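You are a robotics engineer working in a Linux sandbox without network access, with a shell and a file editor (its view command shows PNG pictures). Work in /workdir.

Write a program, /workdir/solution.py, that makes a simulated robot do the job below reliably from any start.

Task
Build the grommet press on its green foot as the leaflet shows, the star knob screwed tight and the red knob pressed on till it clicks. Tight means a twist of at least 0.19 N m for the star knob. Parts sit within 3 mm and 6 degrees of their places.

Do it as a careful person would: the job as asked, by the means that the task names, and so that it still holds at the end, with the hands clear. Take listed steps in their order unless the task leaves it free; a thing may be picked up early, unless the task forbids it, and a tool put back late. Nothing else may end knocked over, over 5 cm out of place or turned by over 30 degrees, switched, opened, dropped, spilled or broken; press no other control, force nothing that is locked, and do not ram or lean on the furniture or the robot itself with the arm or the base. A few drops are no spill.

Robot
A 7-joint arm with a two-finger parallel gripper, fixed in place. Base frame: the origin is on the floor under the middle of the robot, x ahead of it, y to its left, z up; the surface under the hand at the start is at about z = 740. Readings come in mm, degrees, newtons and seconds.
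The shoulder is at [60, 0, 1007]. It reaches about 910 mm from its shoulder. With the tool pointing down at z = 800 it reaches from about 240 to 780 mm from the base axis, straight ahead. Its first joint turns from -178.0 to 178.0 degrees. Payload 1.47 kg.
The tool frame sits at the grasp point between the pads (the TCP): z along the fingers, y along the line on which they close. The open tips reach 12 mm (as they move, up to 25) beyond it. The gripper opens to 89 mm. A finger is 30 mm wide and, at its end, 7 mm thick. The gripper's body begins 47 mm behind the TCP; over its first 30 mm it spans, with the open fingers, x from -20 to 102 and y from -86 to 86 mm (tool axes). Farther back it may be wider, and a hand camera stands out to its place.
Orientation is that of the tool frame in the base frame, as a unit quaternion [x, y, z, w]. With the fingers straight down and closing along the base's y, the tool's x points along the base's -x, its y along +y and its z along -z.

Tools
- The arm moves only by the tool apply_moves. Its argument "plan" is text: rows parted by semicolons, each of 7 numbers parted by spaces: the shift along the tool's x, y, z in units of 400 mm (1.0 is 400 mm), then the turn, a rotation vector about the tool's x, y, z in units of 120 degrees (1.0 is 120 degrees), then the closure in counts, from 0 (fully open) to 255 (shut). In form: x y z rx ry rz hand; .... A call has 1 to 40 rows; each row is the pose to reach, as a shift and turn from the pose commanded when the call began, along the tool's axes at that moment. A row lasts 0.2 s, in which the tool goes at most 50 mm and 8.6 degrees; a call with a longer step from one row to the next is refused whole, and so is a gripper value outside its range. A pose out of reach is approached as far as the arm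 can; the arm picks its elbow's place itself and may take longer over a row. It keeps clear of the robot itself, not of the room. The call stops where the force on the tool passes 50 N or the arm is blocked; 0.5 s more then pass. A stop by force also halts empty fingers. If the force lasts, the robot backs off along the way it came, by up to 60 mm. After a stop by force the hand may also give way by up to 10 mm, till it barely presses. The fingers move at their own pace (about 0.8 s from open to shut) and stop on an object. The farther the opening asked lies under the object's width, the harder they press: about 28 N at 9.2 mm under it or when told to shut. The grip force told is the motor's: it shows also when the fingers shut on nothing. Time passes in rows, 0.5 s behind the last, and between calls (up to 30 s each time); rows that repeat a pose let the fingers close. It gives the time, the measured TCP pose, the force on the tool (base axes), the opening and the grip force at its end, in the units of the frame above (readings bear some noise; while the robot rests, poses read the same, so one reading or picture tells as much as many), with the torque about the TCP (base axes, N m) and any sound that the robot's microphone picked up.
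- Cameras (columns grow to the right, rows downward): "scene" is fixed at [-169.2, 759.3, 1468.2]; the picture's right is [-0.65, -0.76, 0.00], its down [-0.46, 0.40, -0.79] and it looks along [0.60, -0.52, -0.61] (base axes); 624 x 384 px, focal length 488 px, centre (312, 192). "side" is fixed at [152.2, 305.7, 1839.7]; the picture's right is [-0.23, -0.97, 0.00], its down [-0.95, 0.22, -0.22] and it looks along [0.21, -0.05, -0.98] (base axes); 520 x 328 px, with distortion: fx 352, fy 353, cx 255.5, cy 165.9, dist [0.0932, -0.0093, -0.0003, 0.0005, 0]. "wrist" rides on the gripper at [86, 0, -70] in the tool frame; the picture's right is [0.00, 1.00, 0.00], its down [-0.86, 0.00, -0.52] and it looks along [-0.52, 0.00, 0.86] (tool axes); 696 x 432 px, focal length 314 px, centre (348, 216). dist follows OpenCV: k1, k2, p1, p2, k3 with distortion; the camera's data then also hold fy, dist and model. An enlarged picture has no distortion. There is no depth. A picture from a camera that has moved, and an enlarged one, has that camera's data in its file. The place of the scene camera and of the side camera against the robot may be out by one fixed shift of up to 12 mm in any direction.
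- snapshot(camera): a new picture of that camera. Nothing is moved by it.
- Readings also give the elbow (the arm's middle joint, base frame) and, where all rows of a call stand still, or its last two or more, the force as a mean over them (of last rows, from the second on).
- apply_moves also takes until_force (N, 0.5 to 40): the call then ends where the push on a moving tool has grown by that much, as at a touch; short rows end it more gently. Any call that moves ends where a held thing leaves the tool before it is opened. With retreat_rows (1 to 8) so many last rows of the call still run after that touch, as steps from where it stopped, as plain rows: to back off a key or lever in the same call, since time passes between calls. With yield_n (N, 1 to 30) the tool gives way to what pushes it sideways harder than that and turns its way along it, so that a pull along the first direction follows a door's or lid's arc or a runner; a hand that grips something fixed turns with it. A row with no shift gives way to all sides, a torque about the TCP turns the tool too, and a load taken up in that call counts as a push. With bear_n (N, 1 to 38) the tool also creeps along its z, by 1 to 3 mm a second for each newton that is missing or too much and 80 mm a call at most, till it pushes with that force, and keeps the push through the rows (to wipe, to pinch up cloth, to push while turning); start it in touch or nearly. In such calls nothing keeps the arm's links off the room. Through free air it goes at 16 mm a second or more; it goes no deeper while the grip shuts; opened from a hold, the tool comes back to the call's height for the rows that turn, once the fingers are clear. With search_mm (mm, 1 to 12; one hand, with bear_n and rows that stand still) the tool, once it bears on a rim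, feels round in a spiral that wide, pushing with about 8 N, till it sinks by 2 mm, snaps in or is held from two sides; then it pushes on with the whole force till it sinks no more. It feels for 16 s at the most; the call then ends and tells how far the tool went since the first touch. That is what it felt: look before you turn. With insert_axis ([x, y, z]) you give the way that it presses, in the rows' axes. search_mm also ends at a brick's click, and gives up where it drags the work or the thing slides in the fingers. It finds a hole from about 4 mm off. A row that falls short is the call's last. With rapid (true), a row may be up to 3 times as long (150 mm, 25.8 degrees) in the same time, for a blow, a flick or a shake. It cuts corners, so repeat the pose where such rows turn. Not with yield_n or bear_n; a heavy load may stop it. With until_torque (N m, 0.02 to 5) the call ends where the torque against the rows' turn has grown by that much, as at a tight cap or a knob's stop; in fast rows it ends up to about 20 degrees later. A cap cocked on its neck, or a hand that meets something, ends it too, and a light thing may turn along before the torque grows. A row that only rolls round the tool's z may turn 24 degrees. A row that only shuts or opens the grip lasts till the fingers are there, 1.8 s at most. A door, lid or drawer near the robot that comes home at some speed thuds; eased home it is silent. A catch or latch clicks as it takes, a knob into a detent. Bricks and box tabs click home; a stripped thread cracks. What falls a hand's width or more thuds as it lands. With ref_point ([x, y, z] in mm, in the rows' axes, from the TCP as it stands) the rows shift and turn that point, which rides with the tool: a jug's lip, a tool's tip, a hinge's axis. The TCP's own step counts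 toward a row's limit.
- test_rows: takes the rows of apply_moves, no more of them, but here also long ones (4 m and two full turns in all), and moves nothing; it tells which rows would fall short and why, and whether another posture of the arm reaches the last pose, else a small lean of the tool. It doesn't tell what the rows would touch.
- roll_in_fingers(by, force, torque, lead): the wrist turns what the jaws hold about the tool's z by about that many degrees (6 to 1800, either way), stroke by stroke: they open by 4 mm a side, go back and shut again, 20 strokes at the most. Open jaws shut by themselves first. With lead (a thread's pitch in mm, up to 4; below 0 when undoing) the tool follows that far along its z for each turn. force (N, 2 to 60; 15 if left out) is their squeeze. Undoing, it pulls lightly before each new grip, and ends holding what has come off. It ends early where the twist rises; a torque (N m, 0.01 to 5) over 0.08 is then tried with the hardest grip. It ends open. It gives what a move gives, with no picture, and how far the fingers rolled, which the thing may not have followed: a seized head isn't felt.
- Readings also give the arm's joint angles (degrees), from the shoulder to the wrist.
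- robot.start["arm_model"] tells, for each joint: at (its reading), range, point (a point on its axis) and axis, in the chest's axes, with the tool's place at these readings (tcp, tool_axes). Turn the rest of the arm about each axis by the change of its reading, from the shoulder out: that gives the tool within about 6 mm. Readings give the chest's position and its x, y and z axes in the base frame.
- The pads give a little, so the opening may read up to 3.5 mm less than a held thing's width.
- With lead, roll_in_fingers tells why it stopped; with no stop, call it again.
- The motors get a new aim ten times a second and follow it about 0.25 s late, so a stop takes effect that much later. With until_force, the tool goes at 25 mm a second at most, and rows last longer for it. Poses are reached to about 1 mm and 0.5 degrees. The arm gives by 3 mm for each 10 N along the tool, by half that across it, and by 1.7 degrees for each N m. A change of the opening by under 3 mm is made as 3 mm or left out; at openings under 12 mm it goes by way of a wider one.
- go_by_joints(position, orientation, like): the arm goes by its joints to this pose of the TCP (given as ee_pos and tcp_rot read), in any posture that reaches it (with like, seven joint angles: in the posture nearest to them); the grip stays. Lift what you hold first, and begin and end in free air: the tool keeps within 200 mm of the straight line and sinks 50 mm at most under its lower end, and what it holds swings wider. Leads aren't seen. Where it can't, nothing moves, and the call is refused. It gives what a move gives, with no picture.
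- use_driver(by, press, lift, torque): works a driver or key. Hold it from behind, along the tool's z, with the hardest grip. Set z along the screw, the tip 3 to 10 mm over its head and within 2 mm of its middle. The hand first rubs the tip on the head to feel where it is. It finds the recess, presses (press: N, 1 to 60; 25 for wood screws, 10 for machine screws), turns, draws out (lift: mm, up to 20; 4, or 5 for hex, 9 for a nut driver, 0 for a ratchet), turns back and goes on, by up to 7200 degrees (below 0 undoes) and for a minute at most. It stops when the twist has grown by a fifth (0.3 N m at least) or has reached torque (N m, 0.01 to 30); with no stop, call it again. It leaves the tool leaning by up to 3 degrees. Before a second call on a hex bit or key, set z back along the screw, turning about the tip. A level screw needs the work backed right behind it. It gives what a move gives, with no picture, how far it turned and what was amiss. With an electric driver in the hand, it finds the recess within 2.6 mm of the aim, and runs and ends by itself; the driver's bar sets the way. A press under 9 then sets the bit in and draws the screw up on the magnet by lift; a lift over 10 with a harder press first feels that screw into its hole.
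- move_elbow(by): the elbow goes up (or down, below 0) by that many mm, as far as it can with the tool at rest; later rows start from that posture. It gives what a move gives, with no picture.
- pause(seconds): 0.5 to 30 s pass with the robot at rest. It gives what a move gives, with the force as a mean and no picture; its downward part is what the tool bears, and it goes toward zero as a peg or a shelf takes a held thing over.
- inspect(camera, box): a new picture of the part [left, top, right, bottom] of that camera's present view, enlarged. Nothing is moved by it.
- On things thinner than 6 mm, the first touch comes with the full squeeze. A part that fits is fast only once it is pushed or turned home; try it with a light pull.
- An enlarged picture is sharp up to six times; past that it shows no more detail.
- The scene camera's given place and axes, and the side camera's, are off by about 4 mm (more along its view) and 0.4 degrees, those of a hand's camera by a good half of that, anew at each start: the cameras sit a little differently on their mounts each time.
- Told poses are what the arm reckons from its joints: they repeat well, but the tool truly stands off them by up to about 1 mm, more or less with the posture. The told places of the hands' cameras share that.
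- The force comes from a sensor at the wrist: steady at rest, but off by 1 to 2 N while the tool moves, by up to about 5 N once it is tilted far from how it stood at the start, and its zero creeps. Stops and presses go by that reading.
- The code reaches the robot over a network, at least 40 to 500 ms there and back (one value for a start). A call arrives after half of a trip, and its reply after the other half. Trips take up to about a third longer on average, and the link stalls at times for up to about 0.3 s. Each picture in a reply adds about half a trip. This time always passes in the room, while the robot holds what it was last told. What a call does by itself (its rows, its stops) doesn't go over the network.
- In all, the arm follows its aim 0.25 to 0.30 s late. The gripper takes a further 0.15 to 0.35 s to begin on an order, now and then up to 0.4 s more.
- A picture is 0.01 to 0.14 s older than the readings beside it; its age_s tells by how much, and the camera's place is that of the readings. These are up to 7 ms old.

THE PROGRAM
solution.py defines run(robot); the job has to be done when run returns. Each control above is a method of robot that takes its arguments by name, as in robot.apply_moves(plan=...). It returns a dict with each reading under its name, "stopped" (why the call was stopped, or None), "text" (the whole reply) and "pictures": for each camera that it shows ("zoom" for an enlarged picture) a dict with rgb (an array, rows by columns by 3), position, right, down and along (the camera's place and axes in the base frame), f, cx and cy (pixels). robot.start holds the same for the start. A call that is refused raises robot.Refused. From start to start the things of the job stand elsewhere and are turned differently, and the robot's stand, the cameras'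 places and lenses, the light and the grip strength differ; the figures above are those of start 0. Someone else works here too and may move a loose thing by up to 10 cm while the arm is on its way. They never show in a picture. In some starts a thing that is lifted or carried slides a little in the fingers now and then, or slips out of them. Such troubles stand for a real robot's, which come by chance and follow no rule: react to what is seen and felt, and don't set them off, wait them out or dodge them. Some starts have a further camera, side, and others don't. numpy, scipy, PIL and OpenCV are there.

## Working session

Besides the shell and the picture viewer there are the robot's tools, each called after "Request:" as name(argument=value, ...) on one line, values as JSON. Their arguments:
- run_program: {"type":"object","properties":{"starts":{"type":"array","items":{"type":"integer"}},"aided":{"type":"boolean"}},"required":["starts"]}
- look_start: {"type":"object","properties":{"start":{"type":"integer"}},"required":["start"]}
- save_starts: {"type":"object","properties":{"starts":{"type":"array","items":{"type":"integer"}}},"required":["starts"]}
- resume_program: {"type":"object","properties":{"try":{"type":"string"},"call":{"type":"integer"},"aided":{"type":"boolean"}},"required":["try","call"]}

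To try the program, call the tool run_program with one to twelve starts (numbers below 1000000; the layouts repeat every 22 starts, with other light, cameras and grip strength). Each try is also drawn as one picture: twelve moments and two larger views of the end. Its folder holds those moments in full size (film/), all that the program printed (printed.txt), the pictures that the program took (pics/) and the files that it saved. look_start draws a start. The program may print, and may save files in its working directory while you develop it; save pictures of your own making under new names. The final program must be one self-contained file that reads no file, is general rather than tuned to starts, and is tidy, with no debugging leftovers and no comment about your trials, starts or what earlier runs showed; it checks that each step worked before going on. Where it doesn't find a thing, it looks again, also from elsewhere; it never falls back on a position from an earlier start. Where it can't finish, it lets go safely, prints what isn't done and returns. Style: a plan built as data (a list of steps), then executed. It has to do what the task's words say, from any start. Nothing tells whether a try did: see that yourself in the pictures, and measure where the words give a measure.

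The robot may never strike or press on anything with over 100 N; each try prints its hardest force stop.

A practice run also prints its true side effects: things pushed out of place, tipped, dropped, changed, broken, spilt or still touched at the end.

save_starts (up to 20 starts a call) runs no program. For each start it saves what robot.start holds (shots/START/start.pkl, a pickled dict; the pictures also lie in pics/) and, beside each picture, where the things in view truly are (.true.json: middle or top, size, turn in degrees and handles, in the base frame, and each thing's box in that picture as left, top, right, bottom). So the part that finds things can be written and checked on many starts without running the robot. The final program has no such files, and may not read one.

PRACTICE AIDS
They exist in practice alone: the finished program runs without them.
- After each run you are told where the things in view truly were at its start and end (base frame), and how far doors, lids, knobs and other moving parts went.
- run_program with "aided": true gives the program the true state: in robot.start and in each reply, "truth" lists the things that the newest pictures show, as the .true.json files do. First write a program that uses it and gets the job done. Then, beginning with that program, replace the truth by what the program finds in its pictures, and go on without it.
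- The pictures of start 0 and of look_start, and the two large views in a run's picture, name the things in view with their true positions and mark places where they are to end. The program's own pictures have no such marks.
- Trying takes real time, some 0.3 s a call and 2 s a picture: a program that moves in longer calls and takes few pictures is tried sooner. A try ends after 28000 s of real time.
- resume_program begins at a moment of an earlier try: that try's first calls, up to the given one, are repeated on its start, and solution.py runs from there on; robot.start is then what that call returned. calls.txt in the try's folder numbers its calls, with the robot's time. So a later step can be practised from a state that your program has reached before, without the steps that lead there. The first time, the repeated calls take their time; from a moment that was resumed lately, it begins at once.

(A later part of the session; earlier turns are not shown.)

Request:
run_program(starts=[56,57,58,59,60,61,62,63,64,65,66,67])

```text
start 56: the program ran to its end; ended at 506 s after 191 calls; force stops 0; side effects: none; picture: runs/034_start56/film.png
truly, at the start (base frame, mm): brass die middle [682.0, 316.0, 776.0], turned -100.0 degrees; square riser middle [552.0, -51.0, 772.0], turned 132.0 degrees; press head middle [486.0, 195.0, 759.0], turned -77.0 degrees; return spring middle [667.0, 27.0, 755.0], turned -103.0 degrees; steel ram middle [693.0, 375.0, 796.0], turned -100.0 degrees; star knob middle [526.0, 64.0, 752.0], turned 4.0 degrees; palm knob middle [552.0, 358.0, 756.0], turned -11.0 degrees
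truly, at the end (base frame, mm): brass die middle [620.0, 220.0, 772.0], turned -91.0 degrees; square riser middle [620.0, 140.0, 788.0], turned 179.0 degrees; press head middle [621.0, 180.0, 839.0], turned -91.0 degrees; return spring middle [622.0, 220.0, 868.0], turned -119.0 degrees; steel ram middle [621.0, 220.0, 852.0], turned -120.0 degrees; star knob middle [620.0, 140.0, 866.0], turned 30.0 degrees; palm knob middle [621.0, 221.0, 906.0], turned -30.0 degrees; light switch rocker middle [934.0, 250.0, 1193.0], turned to 7.0 degrees (shut -7.0, open 7.0); leaflet middle [844.0, 230.0, 873.0], turned -90.0 degrees; die holder middle [688.0, 344.0, 758.0], turned -101.0 degrees
truly, parts that move: light switch rocker turns from -7 (shut) to 7 (open) degrees: 7 at the start, 7 to 7 on the way, 7 at the end
The die is fitted.
The riser is fitted.
The head is fitted.
The star knob is fitted.
The spring is fitted.
The ram is fitted.
The red knob is fitted.
The press is built.

start 57: the program ran to its end; ended at 580 s after 218 calls; force stops 0; side effects: none; picture: runs/034_start57/film.png
truly, at the start (base frame, mm): brass die middle [461.0, 318.0, 776.0], turned -64.0 degrees; square riser middle [435.0, 131.0, 772.0], turned -165.0 degrees; press head middle [577.0, -108.0, 759.0], turned -150.0 degrees; return spring middle [544.0, 362.0, 755.0], turned 26.0 degrees; steel ram middle [434.0, 372.0, 796.0], turned -64.0 degrees; star knob middle [364.0, -14.0, 752.0], turned -117.0 degrees; palm knob middle [350.0, 258.0, 756.0], turned 117.0 degrees; die holder middle [448.0, 345.0, 758.0], turned -64.0 degrees
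truly, at the end (base frame, mm): brass die middle [520.0, 170.0, 772.0], turned -90.0 degrees; square riser middle [520.0, 90.0, 788.0], turned 180.0 degrees; press head middle [521.0, 130.0, 839.0], turned -91.0 degrees; return spring middle [521.0, 171.0, 868.0], turned -5.0 degrees; steel ram middle [521.0, 170.0, 852.0], turned -75.0 degrees; star knob middle [520.0, 90.0, 866.0], turned -90.0 degrees; palm knob middle [521.0, 171.0, 906.0], turned 88.0 degrees; leaflet middle [708.0, 212.0, 873.0], turned -90.0 degrees; die holder middle [447.0, 345.0, 758.0], turned -64.0 degrees
The die is fitted.
The riser is fitted.
The head is fitted.
Trouble: the star knob isn't where it was seen.
The star knob is fitted.
The spring is fitted.
The ram is fitted.
The red knob is fitted.
The press is built.

start 58: the program ran to its end; ended at 548 s after 190 calls; force stops 0; side effects: none; picture: runs/034_start58/film.png
truly, at the start (base frame, mm): brass die middle [509.0, 340.0, 776.0], turned -74.0 degrees; square riser middle [491.0, -83.0, 772.0], turned 172.0 degrees; press head middle [652.0, -156.0, 759.0], turned -45.0 degrees; return spring middle [630.0, 321.0, 755.0], turned 133.0 degrees; steel ram middle [492.0, 397.0, 796.0], turned -74.0 degrees; star knob middle [501.0, -156.0, 752.0], turned 67.0 degrees; palm knob middle [439.0, 250.0, 756.0], turned 177.0 degrees
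truly, at the end (base frame, mm): brass die middle [570.0, 170.0, 772.0], turned -90.0 degrees; square riser middle [570.0, 90.0, 788.0], turned 180.0 degrees; press head middle [571.0, 130.0, 839.0], turned -91.0 degrees; return spring middle [572.0, 170.0, 868.0], turned 101.0 degrees; steel ram middle [572.0, 170.0, 852.0], turned -105.0 degrees; star knob middle [570.0, 90.0, 866.0], turned 90.0 degrees; palm knob middle [572.0, 171.0, 906.0], turned 162.0 degrees; leaflet middle [792.0, 166.0, 873.0], turned -89.0 degrees; light switch rocker middle [885.0, 200.0, 1193.0], turned to 7.0 degrees (shut -7.0, open 7.0); die holder middle [500.0, 368.0, 758.0], turned -74.0 degrees
truly, parts that move: light switch rocker turns from -7 (shut) to 7 (open) degrees: 7 at the start, 7 to 7 on the way, 7 at the end
The die is fitted.
The riser is fitted.
The head is fitted.
The star knob is fitted.
The spring is fitted.
The ram is fitted.
The red knob is fitted.
The press is built.

start 59: the program ran to its end; ended at 489 s after 188 calls; force stops 0; side effects: none; picture: runs/034_start59/film.png
truly, at the start (base frame, mm): brass die middle [617.0, 364.0, 776.0], turned -55.0 degrees; square riser middle [455.0, -174.0, 772.0], turned 64.0 degrees; press head middle [441.0, 129.0, 759.0], turned -101.0 degrees; return spring middle [489.0, 445.0, 755.0], turned 104.0 degrees; steel ram middle [583.0, 413.0, 796.0], turned -55.0 degrees; star knob middle [515.0, -32.0, 752.0], turned 134.0 degrees; palm knob middle [445.0, 288.0, 756.0], turned -39.0 degrees; die holder middle [600.0, 389.0, 758.0], turned -55.0 degrees
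truly, at the end (base frame, mm): brass die middle [570.0, 220.0, 772.0], turned 30.0 degrees; square riser middle [570.0, 140.0, 788.0], turned 90.0 degrees; press head middle [570.0, 180.0, 839.0], turned -91.0 degrees; return spring middle [570.0, 220.0, 868.0], turned 89.0 degrees; steel ram middle [571.0, 220.0, 852.0], turned -60.0 degrees; star knob middle [570.0, 140.0, 866.0], turned 150.0 degrees; palm knob middle [571.0, 221.0, 906.0], turned -39.0 degrees; leaflet middle [786.0, 215.0, 873.0], turned -88.0 degrees; light switch rocker middle [884.0, 250.0, 1193.0], turned to 7.0 degrees (shut -7.0, open 7.0); die holder middle [600.0, 389.0, 758.0], turned -55.0 degrees
truly, parts that move: light switch rocker turns from -7 (shut) to 7 (open) degrees: 7 at the start, 7 to 7 on the way, 7 at the end
The die is fitted.
The riser is fitted.
The head is fitted.
The star knob is fitted.
The spring is fitted.
The ram is fitted.
The red knob is fitted.
The press is built.

start 60: the program ran to its end; ended at 520 s after 197 calls; force stops 0; side effects: none; picture: runs/034_start60/film.png
truly, at the start (base frame, mm): brass die middle [516.0, 415.0, 776.0], turned -101.0 degrees; square riser middle [486.0, 12.0, 772.0], turned 39.0 degrees; press head middle [387.0, -159.0, 759.0], turned 144.0 degrees; return spring middle [418.0, 404.0, 755.0], turned 57.0 degrees; steel ram middle [528.0, 473.0, 796.0], turned -101.0 degrees; star knob middle [560.0, -103.0, 752.0], turned 162.0 degrees; palm knob middle [388.0, 341.0, 756.0], turned -88.0 degrees
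truly, at the end (base frame, mm): brass die middle [520.0, 220.0, 772.0], turned -91.0 degrees; square riser middle [520.0, 140.0, 788.0], turned -1.0 degrees; press head middle [521.0, 180.0, 839.0], turned -91.0 degrees; return spring middle [522.0, 221.0, 868.0], turned 29.0 degrees; steel ram middle [521.0, 221.0, 852.0], turned -120.0 degrees; star knob middle [520.0, 140.0, 866.0], turned -150.0 degrees; palm knob middle [521.0, 221.0, 906.0], turned -101.0 degrees; leaflet middle [715.0, 292.0, 873.0], turned -96.0 degrees; light switch rocker middle [834.0, 250.0, 1193.0], turned to 7.0 degrees (shut -7.0, open 7.0); die holder middle [522.0, 444.0, 758.0], turned -101.0 degrees
truly, parts that move: light switch rocker turns from -7 (shut) to 7 (open) degrees: 7 at the start, 7 to 7 on the way, 7 at the end
The die is fitted.
The riser is fitted.
The head is fitted.
The star knob is fitted.
The spring is fitted.
The ram is fitted.
The red knob is fitted.
The press is built.

start 61: the program ran to its end; ended at 496 s after 191 calls; force stops 0; side effects: none; picture: runs/034_start61/film.png
truly, at the start (base frame, mm): brass die middle [590.0, 279.0, 776.0], turned -88.0 degrees; square riser middle [487.0, -25.0, 772.0], turned -44.0 degrees; press head middle [633.0, -127.0, 759.0], turned 70.0 degrees; return spring middle [505.0, 173.0, 755.0], turned -126.0 degrees; steel ram middle [588.0, 339.0, 796.0], turned -88.0 degrees; star knob middle [600.0, 4.0, 752.0], turned -155.0 degrees; palm knob middle [553.0, 94.0, 756.0], turned -87.0 degrees; die holder middle [589.0, 309.0, 758.0], turned -88.0 degrees
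truly, at the end (base frame, mm): brass die middle [670.0, 170.0, 772.0], turned -89.0 degrees; square riser middle [670.0, 90.0, 788.0], turned -1.0 degrees; press head middle [671.0, 130.0, 839.0], turned -91.0 degrees; return spring middle [672.0, 170.0, 868.0], turned -129.0 degrees; steel ram middle [671.0, 170.0, 852.0], turned -105.0 degrees; star knob middle [670.0, 90.0, 866.0], turned 150.0 degrees; palm knob middle [671.0, 171.0, 906.0], turned -118.0 degrees; leaflet middle [833.0, 262.0, 873.0], turned -86.0 degrees; die holder middle [589.0, 309.0, 758.0], turned -88.0 degrees
The die is fitted.
The riser is fitted.
The head is fitted.
The star knob is fitted.
The spring is fitted.
The ram is fitted.
The red knob is fitted.
The press is built.

start 62: the program ran to its end; ended at 554 s after 189 calls; force stops 0; side effects: none; picture: runs/034_start62/film.png
truly, at the start (base frame, mm): brass die middle [654.0, 340.0, 776.0], turned -73.0 degrees; square riser middle [528.0, -17.0, 772.0], turned 110.0 degrees; press head middle [529.0, -120.0, 759.0], turned -42.0 degrees; return spring middle [537.0, 291.0, 755.0], turned -128.0 degrees; steel ram middle [636.0, 397.0, 796.0], turned -73.0 degrees; star knob middle [655.0, -38.0, 752.0], turned 155.0 degrees; palm knob middle [526.0, 398.0, 756.0], turned 141.0 degrees
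truly, at the end (base frame, mm): brass die middle [620.0, 170.0, 772.0], turned -90.0 degrees; square riser middle [620.0, 90.0, 788.0], turned 89.0 degrees; press head middle [621.0, 130.0, 839.0], turned -91.0 degrees; return spring middle [622.0, 171.0, 868.0], turned -145.0 degrees; steel ram middle [621.0, 170.0, 852.0], turned -91.0 degrees; star knob middle [620.0, 90.0, 866.0], turned -150.0 degrees; palm knob middle [621.0, 171.0, 906.0], turned 111.0 degrees; leaflet middle [827.0, 236.0, 873.0], turned -91.0 degrees; light switch rocker middle [934.0, 200.0, 1193.0], turned to 7.0 degrees (shut -7.0, open 7.0); die holder middle [645.0, 368.0, 758.0], turned -73.0 degrees
truly, parts that move: light switch rocker turns from -7 (shut) to 7 (open) degrees: 7 at the start, 7 to 7 on the way, 7 at the end
The die is fitted.
The riser is fitted.
The head is fitted.
The star knob is fitted.
The spring is fitted.
The ram is fitted.
The red knob is fitted.
The press is built.

start 63: the program ran to its end; ended at 685 s after 224 calls; force stops 0; side effects: none; picture: runs/034_start63/film.png
truly, at the start (base frame, mm): brass die middle [576.0, 406.0, 776.0], turned -71.0 degrees; square riser middle [418.0, 72.0, 772.0], turned -16.0 degrees; press head middle [514.0, -56.0, 759.0], turned 103.0 degrees; return spring middle [445.0, 165.0, 755.0], turned -134.0 degrees; steel ram middle [556.0, 462.0, 796.0], turned -71.0 degrees; star knob middle [402.0, -140.0, 752.0], turned -81.0 degrees; palm knob middle [434.0, 548.0, 756.0], turned -103.0 degrees
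truly, at the end (base frame, mm): brass die middle [520.0, 220.0, 772.0], turned -91.0 degrees; square riser middle [520.0, 140.0, 788.0], turned 0.0 degrees; press head middle [521.0, 180.0, 839.0], turned -91.0 degrees; return spring middle [522.0, 220.0, 868.0], turned 75.0 degrees; steel ram middle [521.0, 220.0, 852.0], turned -91.0 degrees; star knob middle [520.0, 140.0, 866.0], turned -30.0 degrees; palm knob middle [521.0, 221.0, 906.0], turned -134.0 degrees; leaflet middle [732.0, 182.0, 873.0], turned -90.0 degrees; light switch rocker middle [834.0, 250.0, 1193.0], turned to 7.0 degrees (shut -7.0, open 7.0); die holder middle [566.0, 434.0, 758.0], turned -71.0 degrees
truly, parts that move: light switch rocker turns from -7 (shut) to 7 (open) degrees: 7 at the start, 7 to 7 on the way, 7 at the end
The die is fitted.
The riser is fitted.
Trouble: the head isn't where it was seen.
The head is fitted.
The star knob is fitted.
The spring is fitted.
The ram is fitted.
The red knob is fitted.
The press is built.

start 64: the program ran to its end; ended at 508 s after 188 calls; force stops 0; side effects: none; picture: runs/034_start64/film.png
truly, at the start (base frame, mm): brass die middle [463.0, 395.0, 776.0], turned -117.0 degrees; square riser middle [309.0, 191.0, 772.0], turned 19.0 degrees; press head middle [329.0, -104.0, 759.0], turned 84.0 degrees; return spring middle [633.0, 502.0, 755.0], turned 28.0 degrees; steel ram middle [490.0, 448.0, 796.0], turned -117.0 degrees; star knob middle [457.0, 112.0, 752.0], turned -39.0 degrees; palm knob middle [432.0, 532.0, 756.0], turned -16.0 degrees; die holder middle [477.0, 422.0, 758.0], turned -117.0 degrees; leaflet middle [660.0, 234.0, 873.0], turned -94.0 degrees
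truly, at the end (base frame, mm): brass die middle [470.0, 270.0, 772.0], turned -91.0 degrees; square riser middle [470.0, 190.0, 788.0], turned 0.0 degrees; press head middle [471.0, 230.0, 839.0], turned -91.0 degrees; return spring middle [472.0, 270.0, 868.0], turned 69.0 degrees; steel ram middle [472.0, 270.0, 852.0], turned -136.0 degrees; star knob middle [470.0, 190.0, 866.0], turned 90.0 degrees; palm knob middle [472.0, 271.0, 906.0], turned -46.0 degrees; leaflet middle [660.0, 234.0, 873.0], turned -94.0 degrees; die holder middle [477.0, 421.0, 758.0], turned -117.0 degrees
The die is fitted.
The riser is fitted.
The head is fitted.
The star knob is fitted.
The spring is fitted.
The ram is fitted.
The red knob is fitted.
The press is built.

start 65: the program ran to its end; ended at 764 s after 299 calls; force stops 0; side effects: none; picture: runs/034_start65/film.png
truly, at the start (base frame, mm): brass die middle [618.0, 456.0, 776.0], turned -107.0 degrees; square riser middle [481.0, 422.0, 772.0], turned 170.0 degrees; press head middle [618.0, 14.0, 759.0], turned -158.0 degrees; return spring middle [554.0, 421.0, 755.0], turned 20.0 degrees; steel ram middle [635.0, 513.0, 796.0], turned -107.0 degrees; star knob middle [583.0, -145.0, 752.0], turned -61.0 degrees; palm knob middle [503.0, 549.0, 756.0], turned 30.0 degrees
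truly, at the end (base frame, mm): brass die middle [620.0, 270.0, 772.0], turned -60.0 degrees; square riser middle [620.0, 190.0, 788.0], turned 90.0 degrees; press head middle [620.0, 230.0, 839.0], turned -91.0 degrees; return spring middle [621.0, 270.0, 868.0], turned -48.0 degrees; steel ram middle [621.0, 270.0, 852.0], turned -120.0 degrees; star knob middle [620.0, 190.0, 866.0], turned -30.0 degrees; palm knob middle [622.0, 271.0, 906.0], turned 16.0 degrees; leaflet middle [806.0, 339.0, 873.0], turned -84.0 degrees; die holder middle [627.0, 484.0, 758.0], turned -107.0 degrees
The die is fitted.
Trouble: the part slipped out of the fingers.
The riser is fitted.
Trouble: the part slipped out of the fingers.
The head is fitted.
The star knob is fitted.
Trouble: the spring isn't where it was seen.
The spring is fitted.
The ram is fitted.
The red knob is fitted.
The press is built.

start 66: the program ran to its end; ended at 568 s after 219 calls; force stops 0; side effects: none; picture: runs/034_start66/film.png
truly, at the start (base frame, mm): brass die middle [521.0, 407.0, 776.0], turned -98.0 degrees; square riser middle [589.0, 91.0, 772.0], turned 113.0 degrees; press head middle [583.0, -85.0, 759.0], turned 104.0 degrees; return spring middle [350.0, 275.0, 755.0], turned -145.0 degrees; steel ram middle [529.0, 466.0, 796.0], turned -98.0 degrees; star knob middle [434.0, 106.0, 752.0], turned 88.0 degrees; palm knob middle [356.0, 577.0, 756.0], turned -90.0 degrees; die holder middle [525.0, 436.0, 758.0], turned -98.0 degrees
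truly, at the end (base frame, mm): brass die middle [520.0, 270.0, 772.0], turned -90.0 degrees; square riser middle [520.0, 190.0, 788.0], turned 180.0 degrees; press head middle [520.0, 230.0, 839.0], turned -91.0 degrees; return spring middle [522.0, 270.0, 868.0], turned -162.0 degrees; steel ram middle [521.0, 270.0, 852.0], turned -120.0 degrees; star knob middle [520.0, 190.0, 866.0], turned 150.0 degrees; palm knob middle [521.0, 271.0, 906.0], turned -120.0 degrees; leaflet middle [732.0, 298.0, 873.0], turned -90.0 degrees; die holder middle [526.0, 436.0, 758.0], turned -98.0 degrees
The die is fitted.
The riser is fitted.
The head is fitted.
Trouble: the star knob isn't where it was seen.
The star knob is fitted.
The spring is fitted.
The ram is fitted.
The red knob is fitted.
The press is built.

start 67: the program ran to its end; ended at 532 s after 212 calls; force stops 0; side effects: none; picture: runs/034_start67/film.png
truly, at the start (base frame, mm): brass die middle [491.0, 333.0, 776.0], turned -112.0 degrees; square riser middle [552.0, -25.0, 772.0], turned 172.0 degrees; press head middle [657.0, 33.0, 759.0], turned 6.0 degrees; return spring middle [669.0, 295.0, 755.0], turned 41.0 degrees; steel ram middle [514.0, 388.0, 796.0], turned -112.0 degrees; star knob middle [781.0, 20.0, 752.0], turned -105.0 degrees; palm knob middle [578.0, 555.0, 756.0], turned 17.0 degrees; die holder middle [503.0, 361.0, 758.0], turned -112.0 degrees
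truly, at the end (base frame, mm): brass die middle [620.0, 220.0, 772.0], turned -91.0 degrees; square riser middle [620.0, 140.0, 788.0], turned 179.0 degrees; press head middle [621.0, 180.0, 839.0], turned -91.0 degrees; return spring middle [622.0, 221.0, 868.0], turned -4.0 degrees; steel ram middle [621.0, 220.0, 852.0], turned -119.0 degrees; star knob middle [620.0, 140.0, 866.0], turned 90.0 degrees; palm knob middle [621.0, 221.0, 906.0], turned -12.0 degrees; light switch rocker middle [934.0, 250.0, 1193.0], turned to 7.0 degrees (shut -7.0, open 7.0); leaflet middle [832.0, 290.0, 873.0], turned -90.0 degrees; die holder middle [503.0, 360.0, 758.0], turned -112.0 degrees
truly, parts that move: light switch rocker turns from -7 (shut) to 7 (open) degrees: 7 at the start, 7 to 7 on the way, 7 at the end
The die is fitted.
The riser is fitted.
The head is fitted.
The star knob is fitted.
The spring is fitted.
The ram is fitted.
The red knob is fitted.
The press is built.
```

```bash
cd /workdir; cmp solution.py tmp/final_v2.py && cmp solution.py runs/034_start65/solution.py && echo same; python3 - <<'E'
from PIL import Image
W=Image.new('RGB',(4*480,3*300))
for i,s in enumerate(range(56,68)):
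    im=Image.open(f'/workdir/runs/034_start{s}/film.png').convert('RGB').crop((0,600,640,1000)).resize((480,300)); W.paste(im,((i%4)*480,(i//4)*300))
W.save('/workdir/tmp/a.png')
E
```

```text
same
```

View /workdir/tmp/a.png

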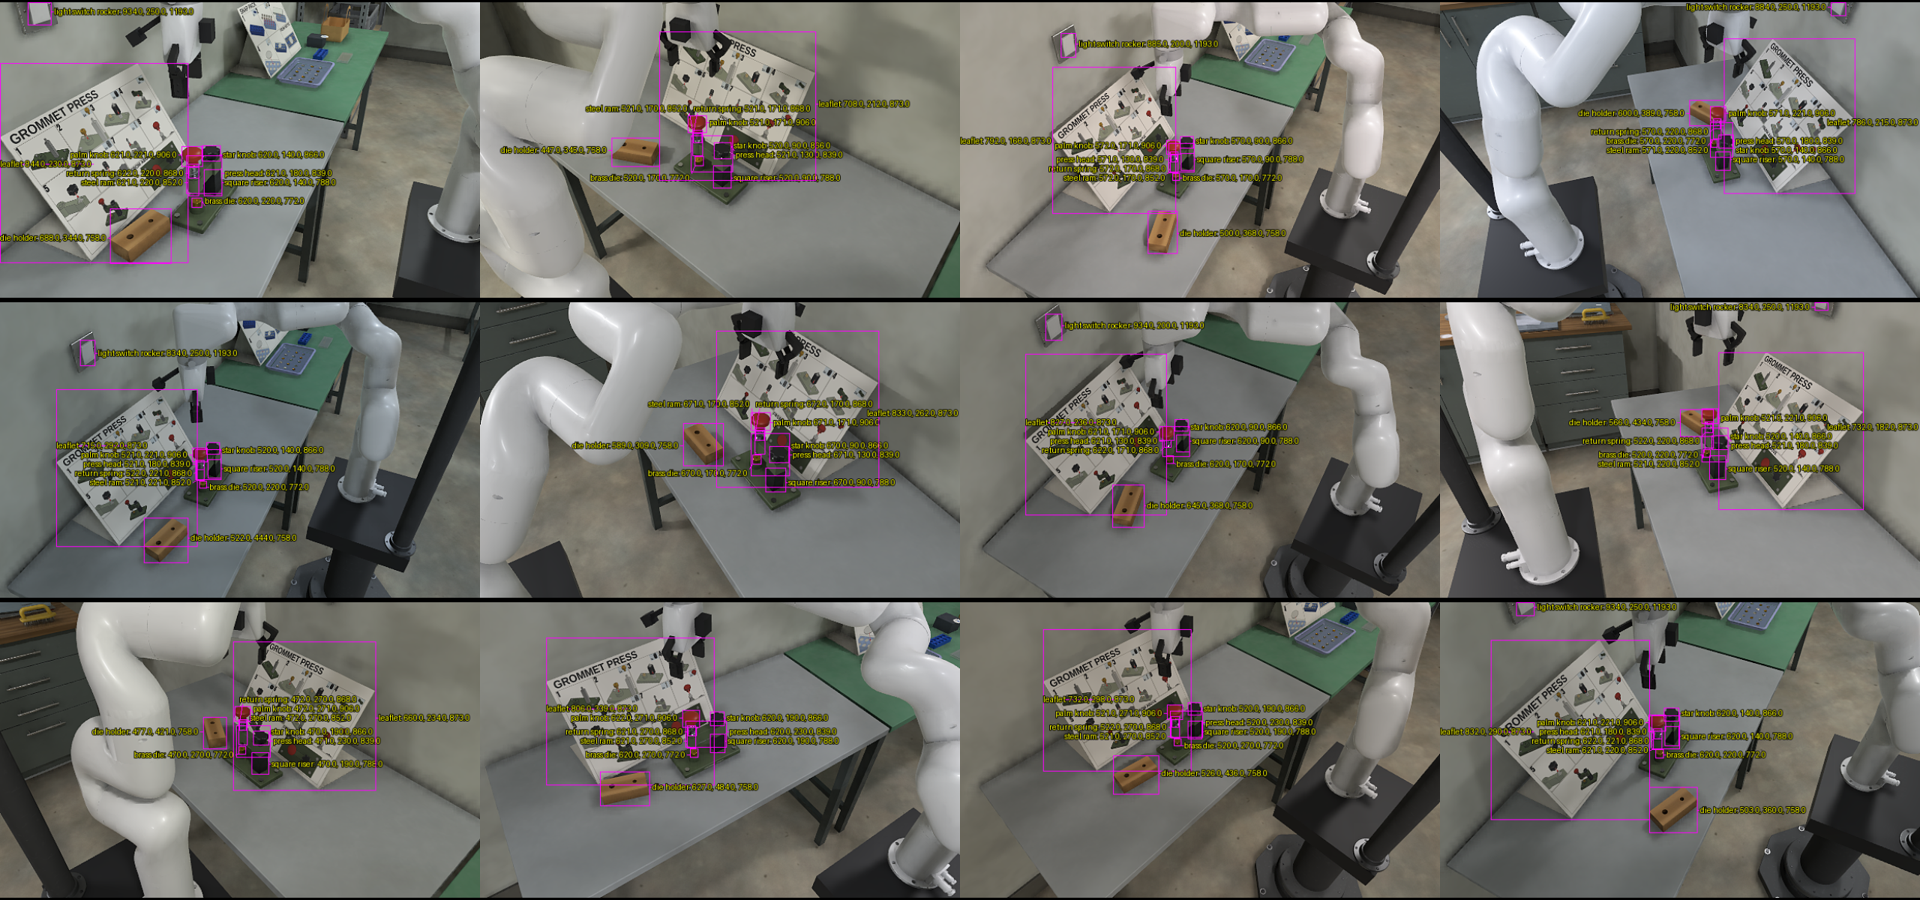

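View /workdir/runs/034_start65/film.png

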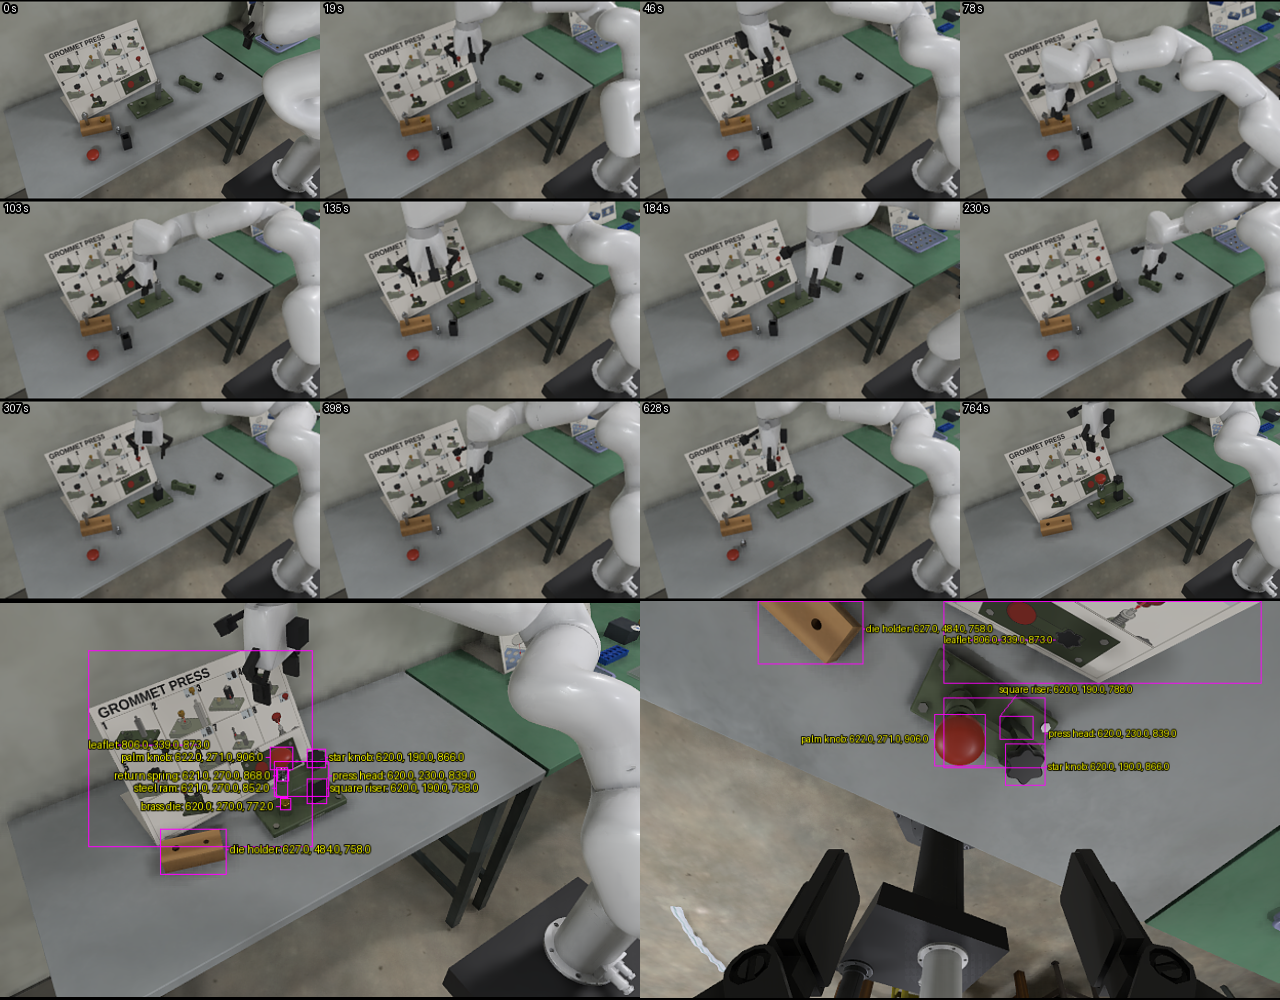

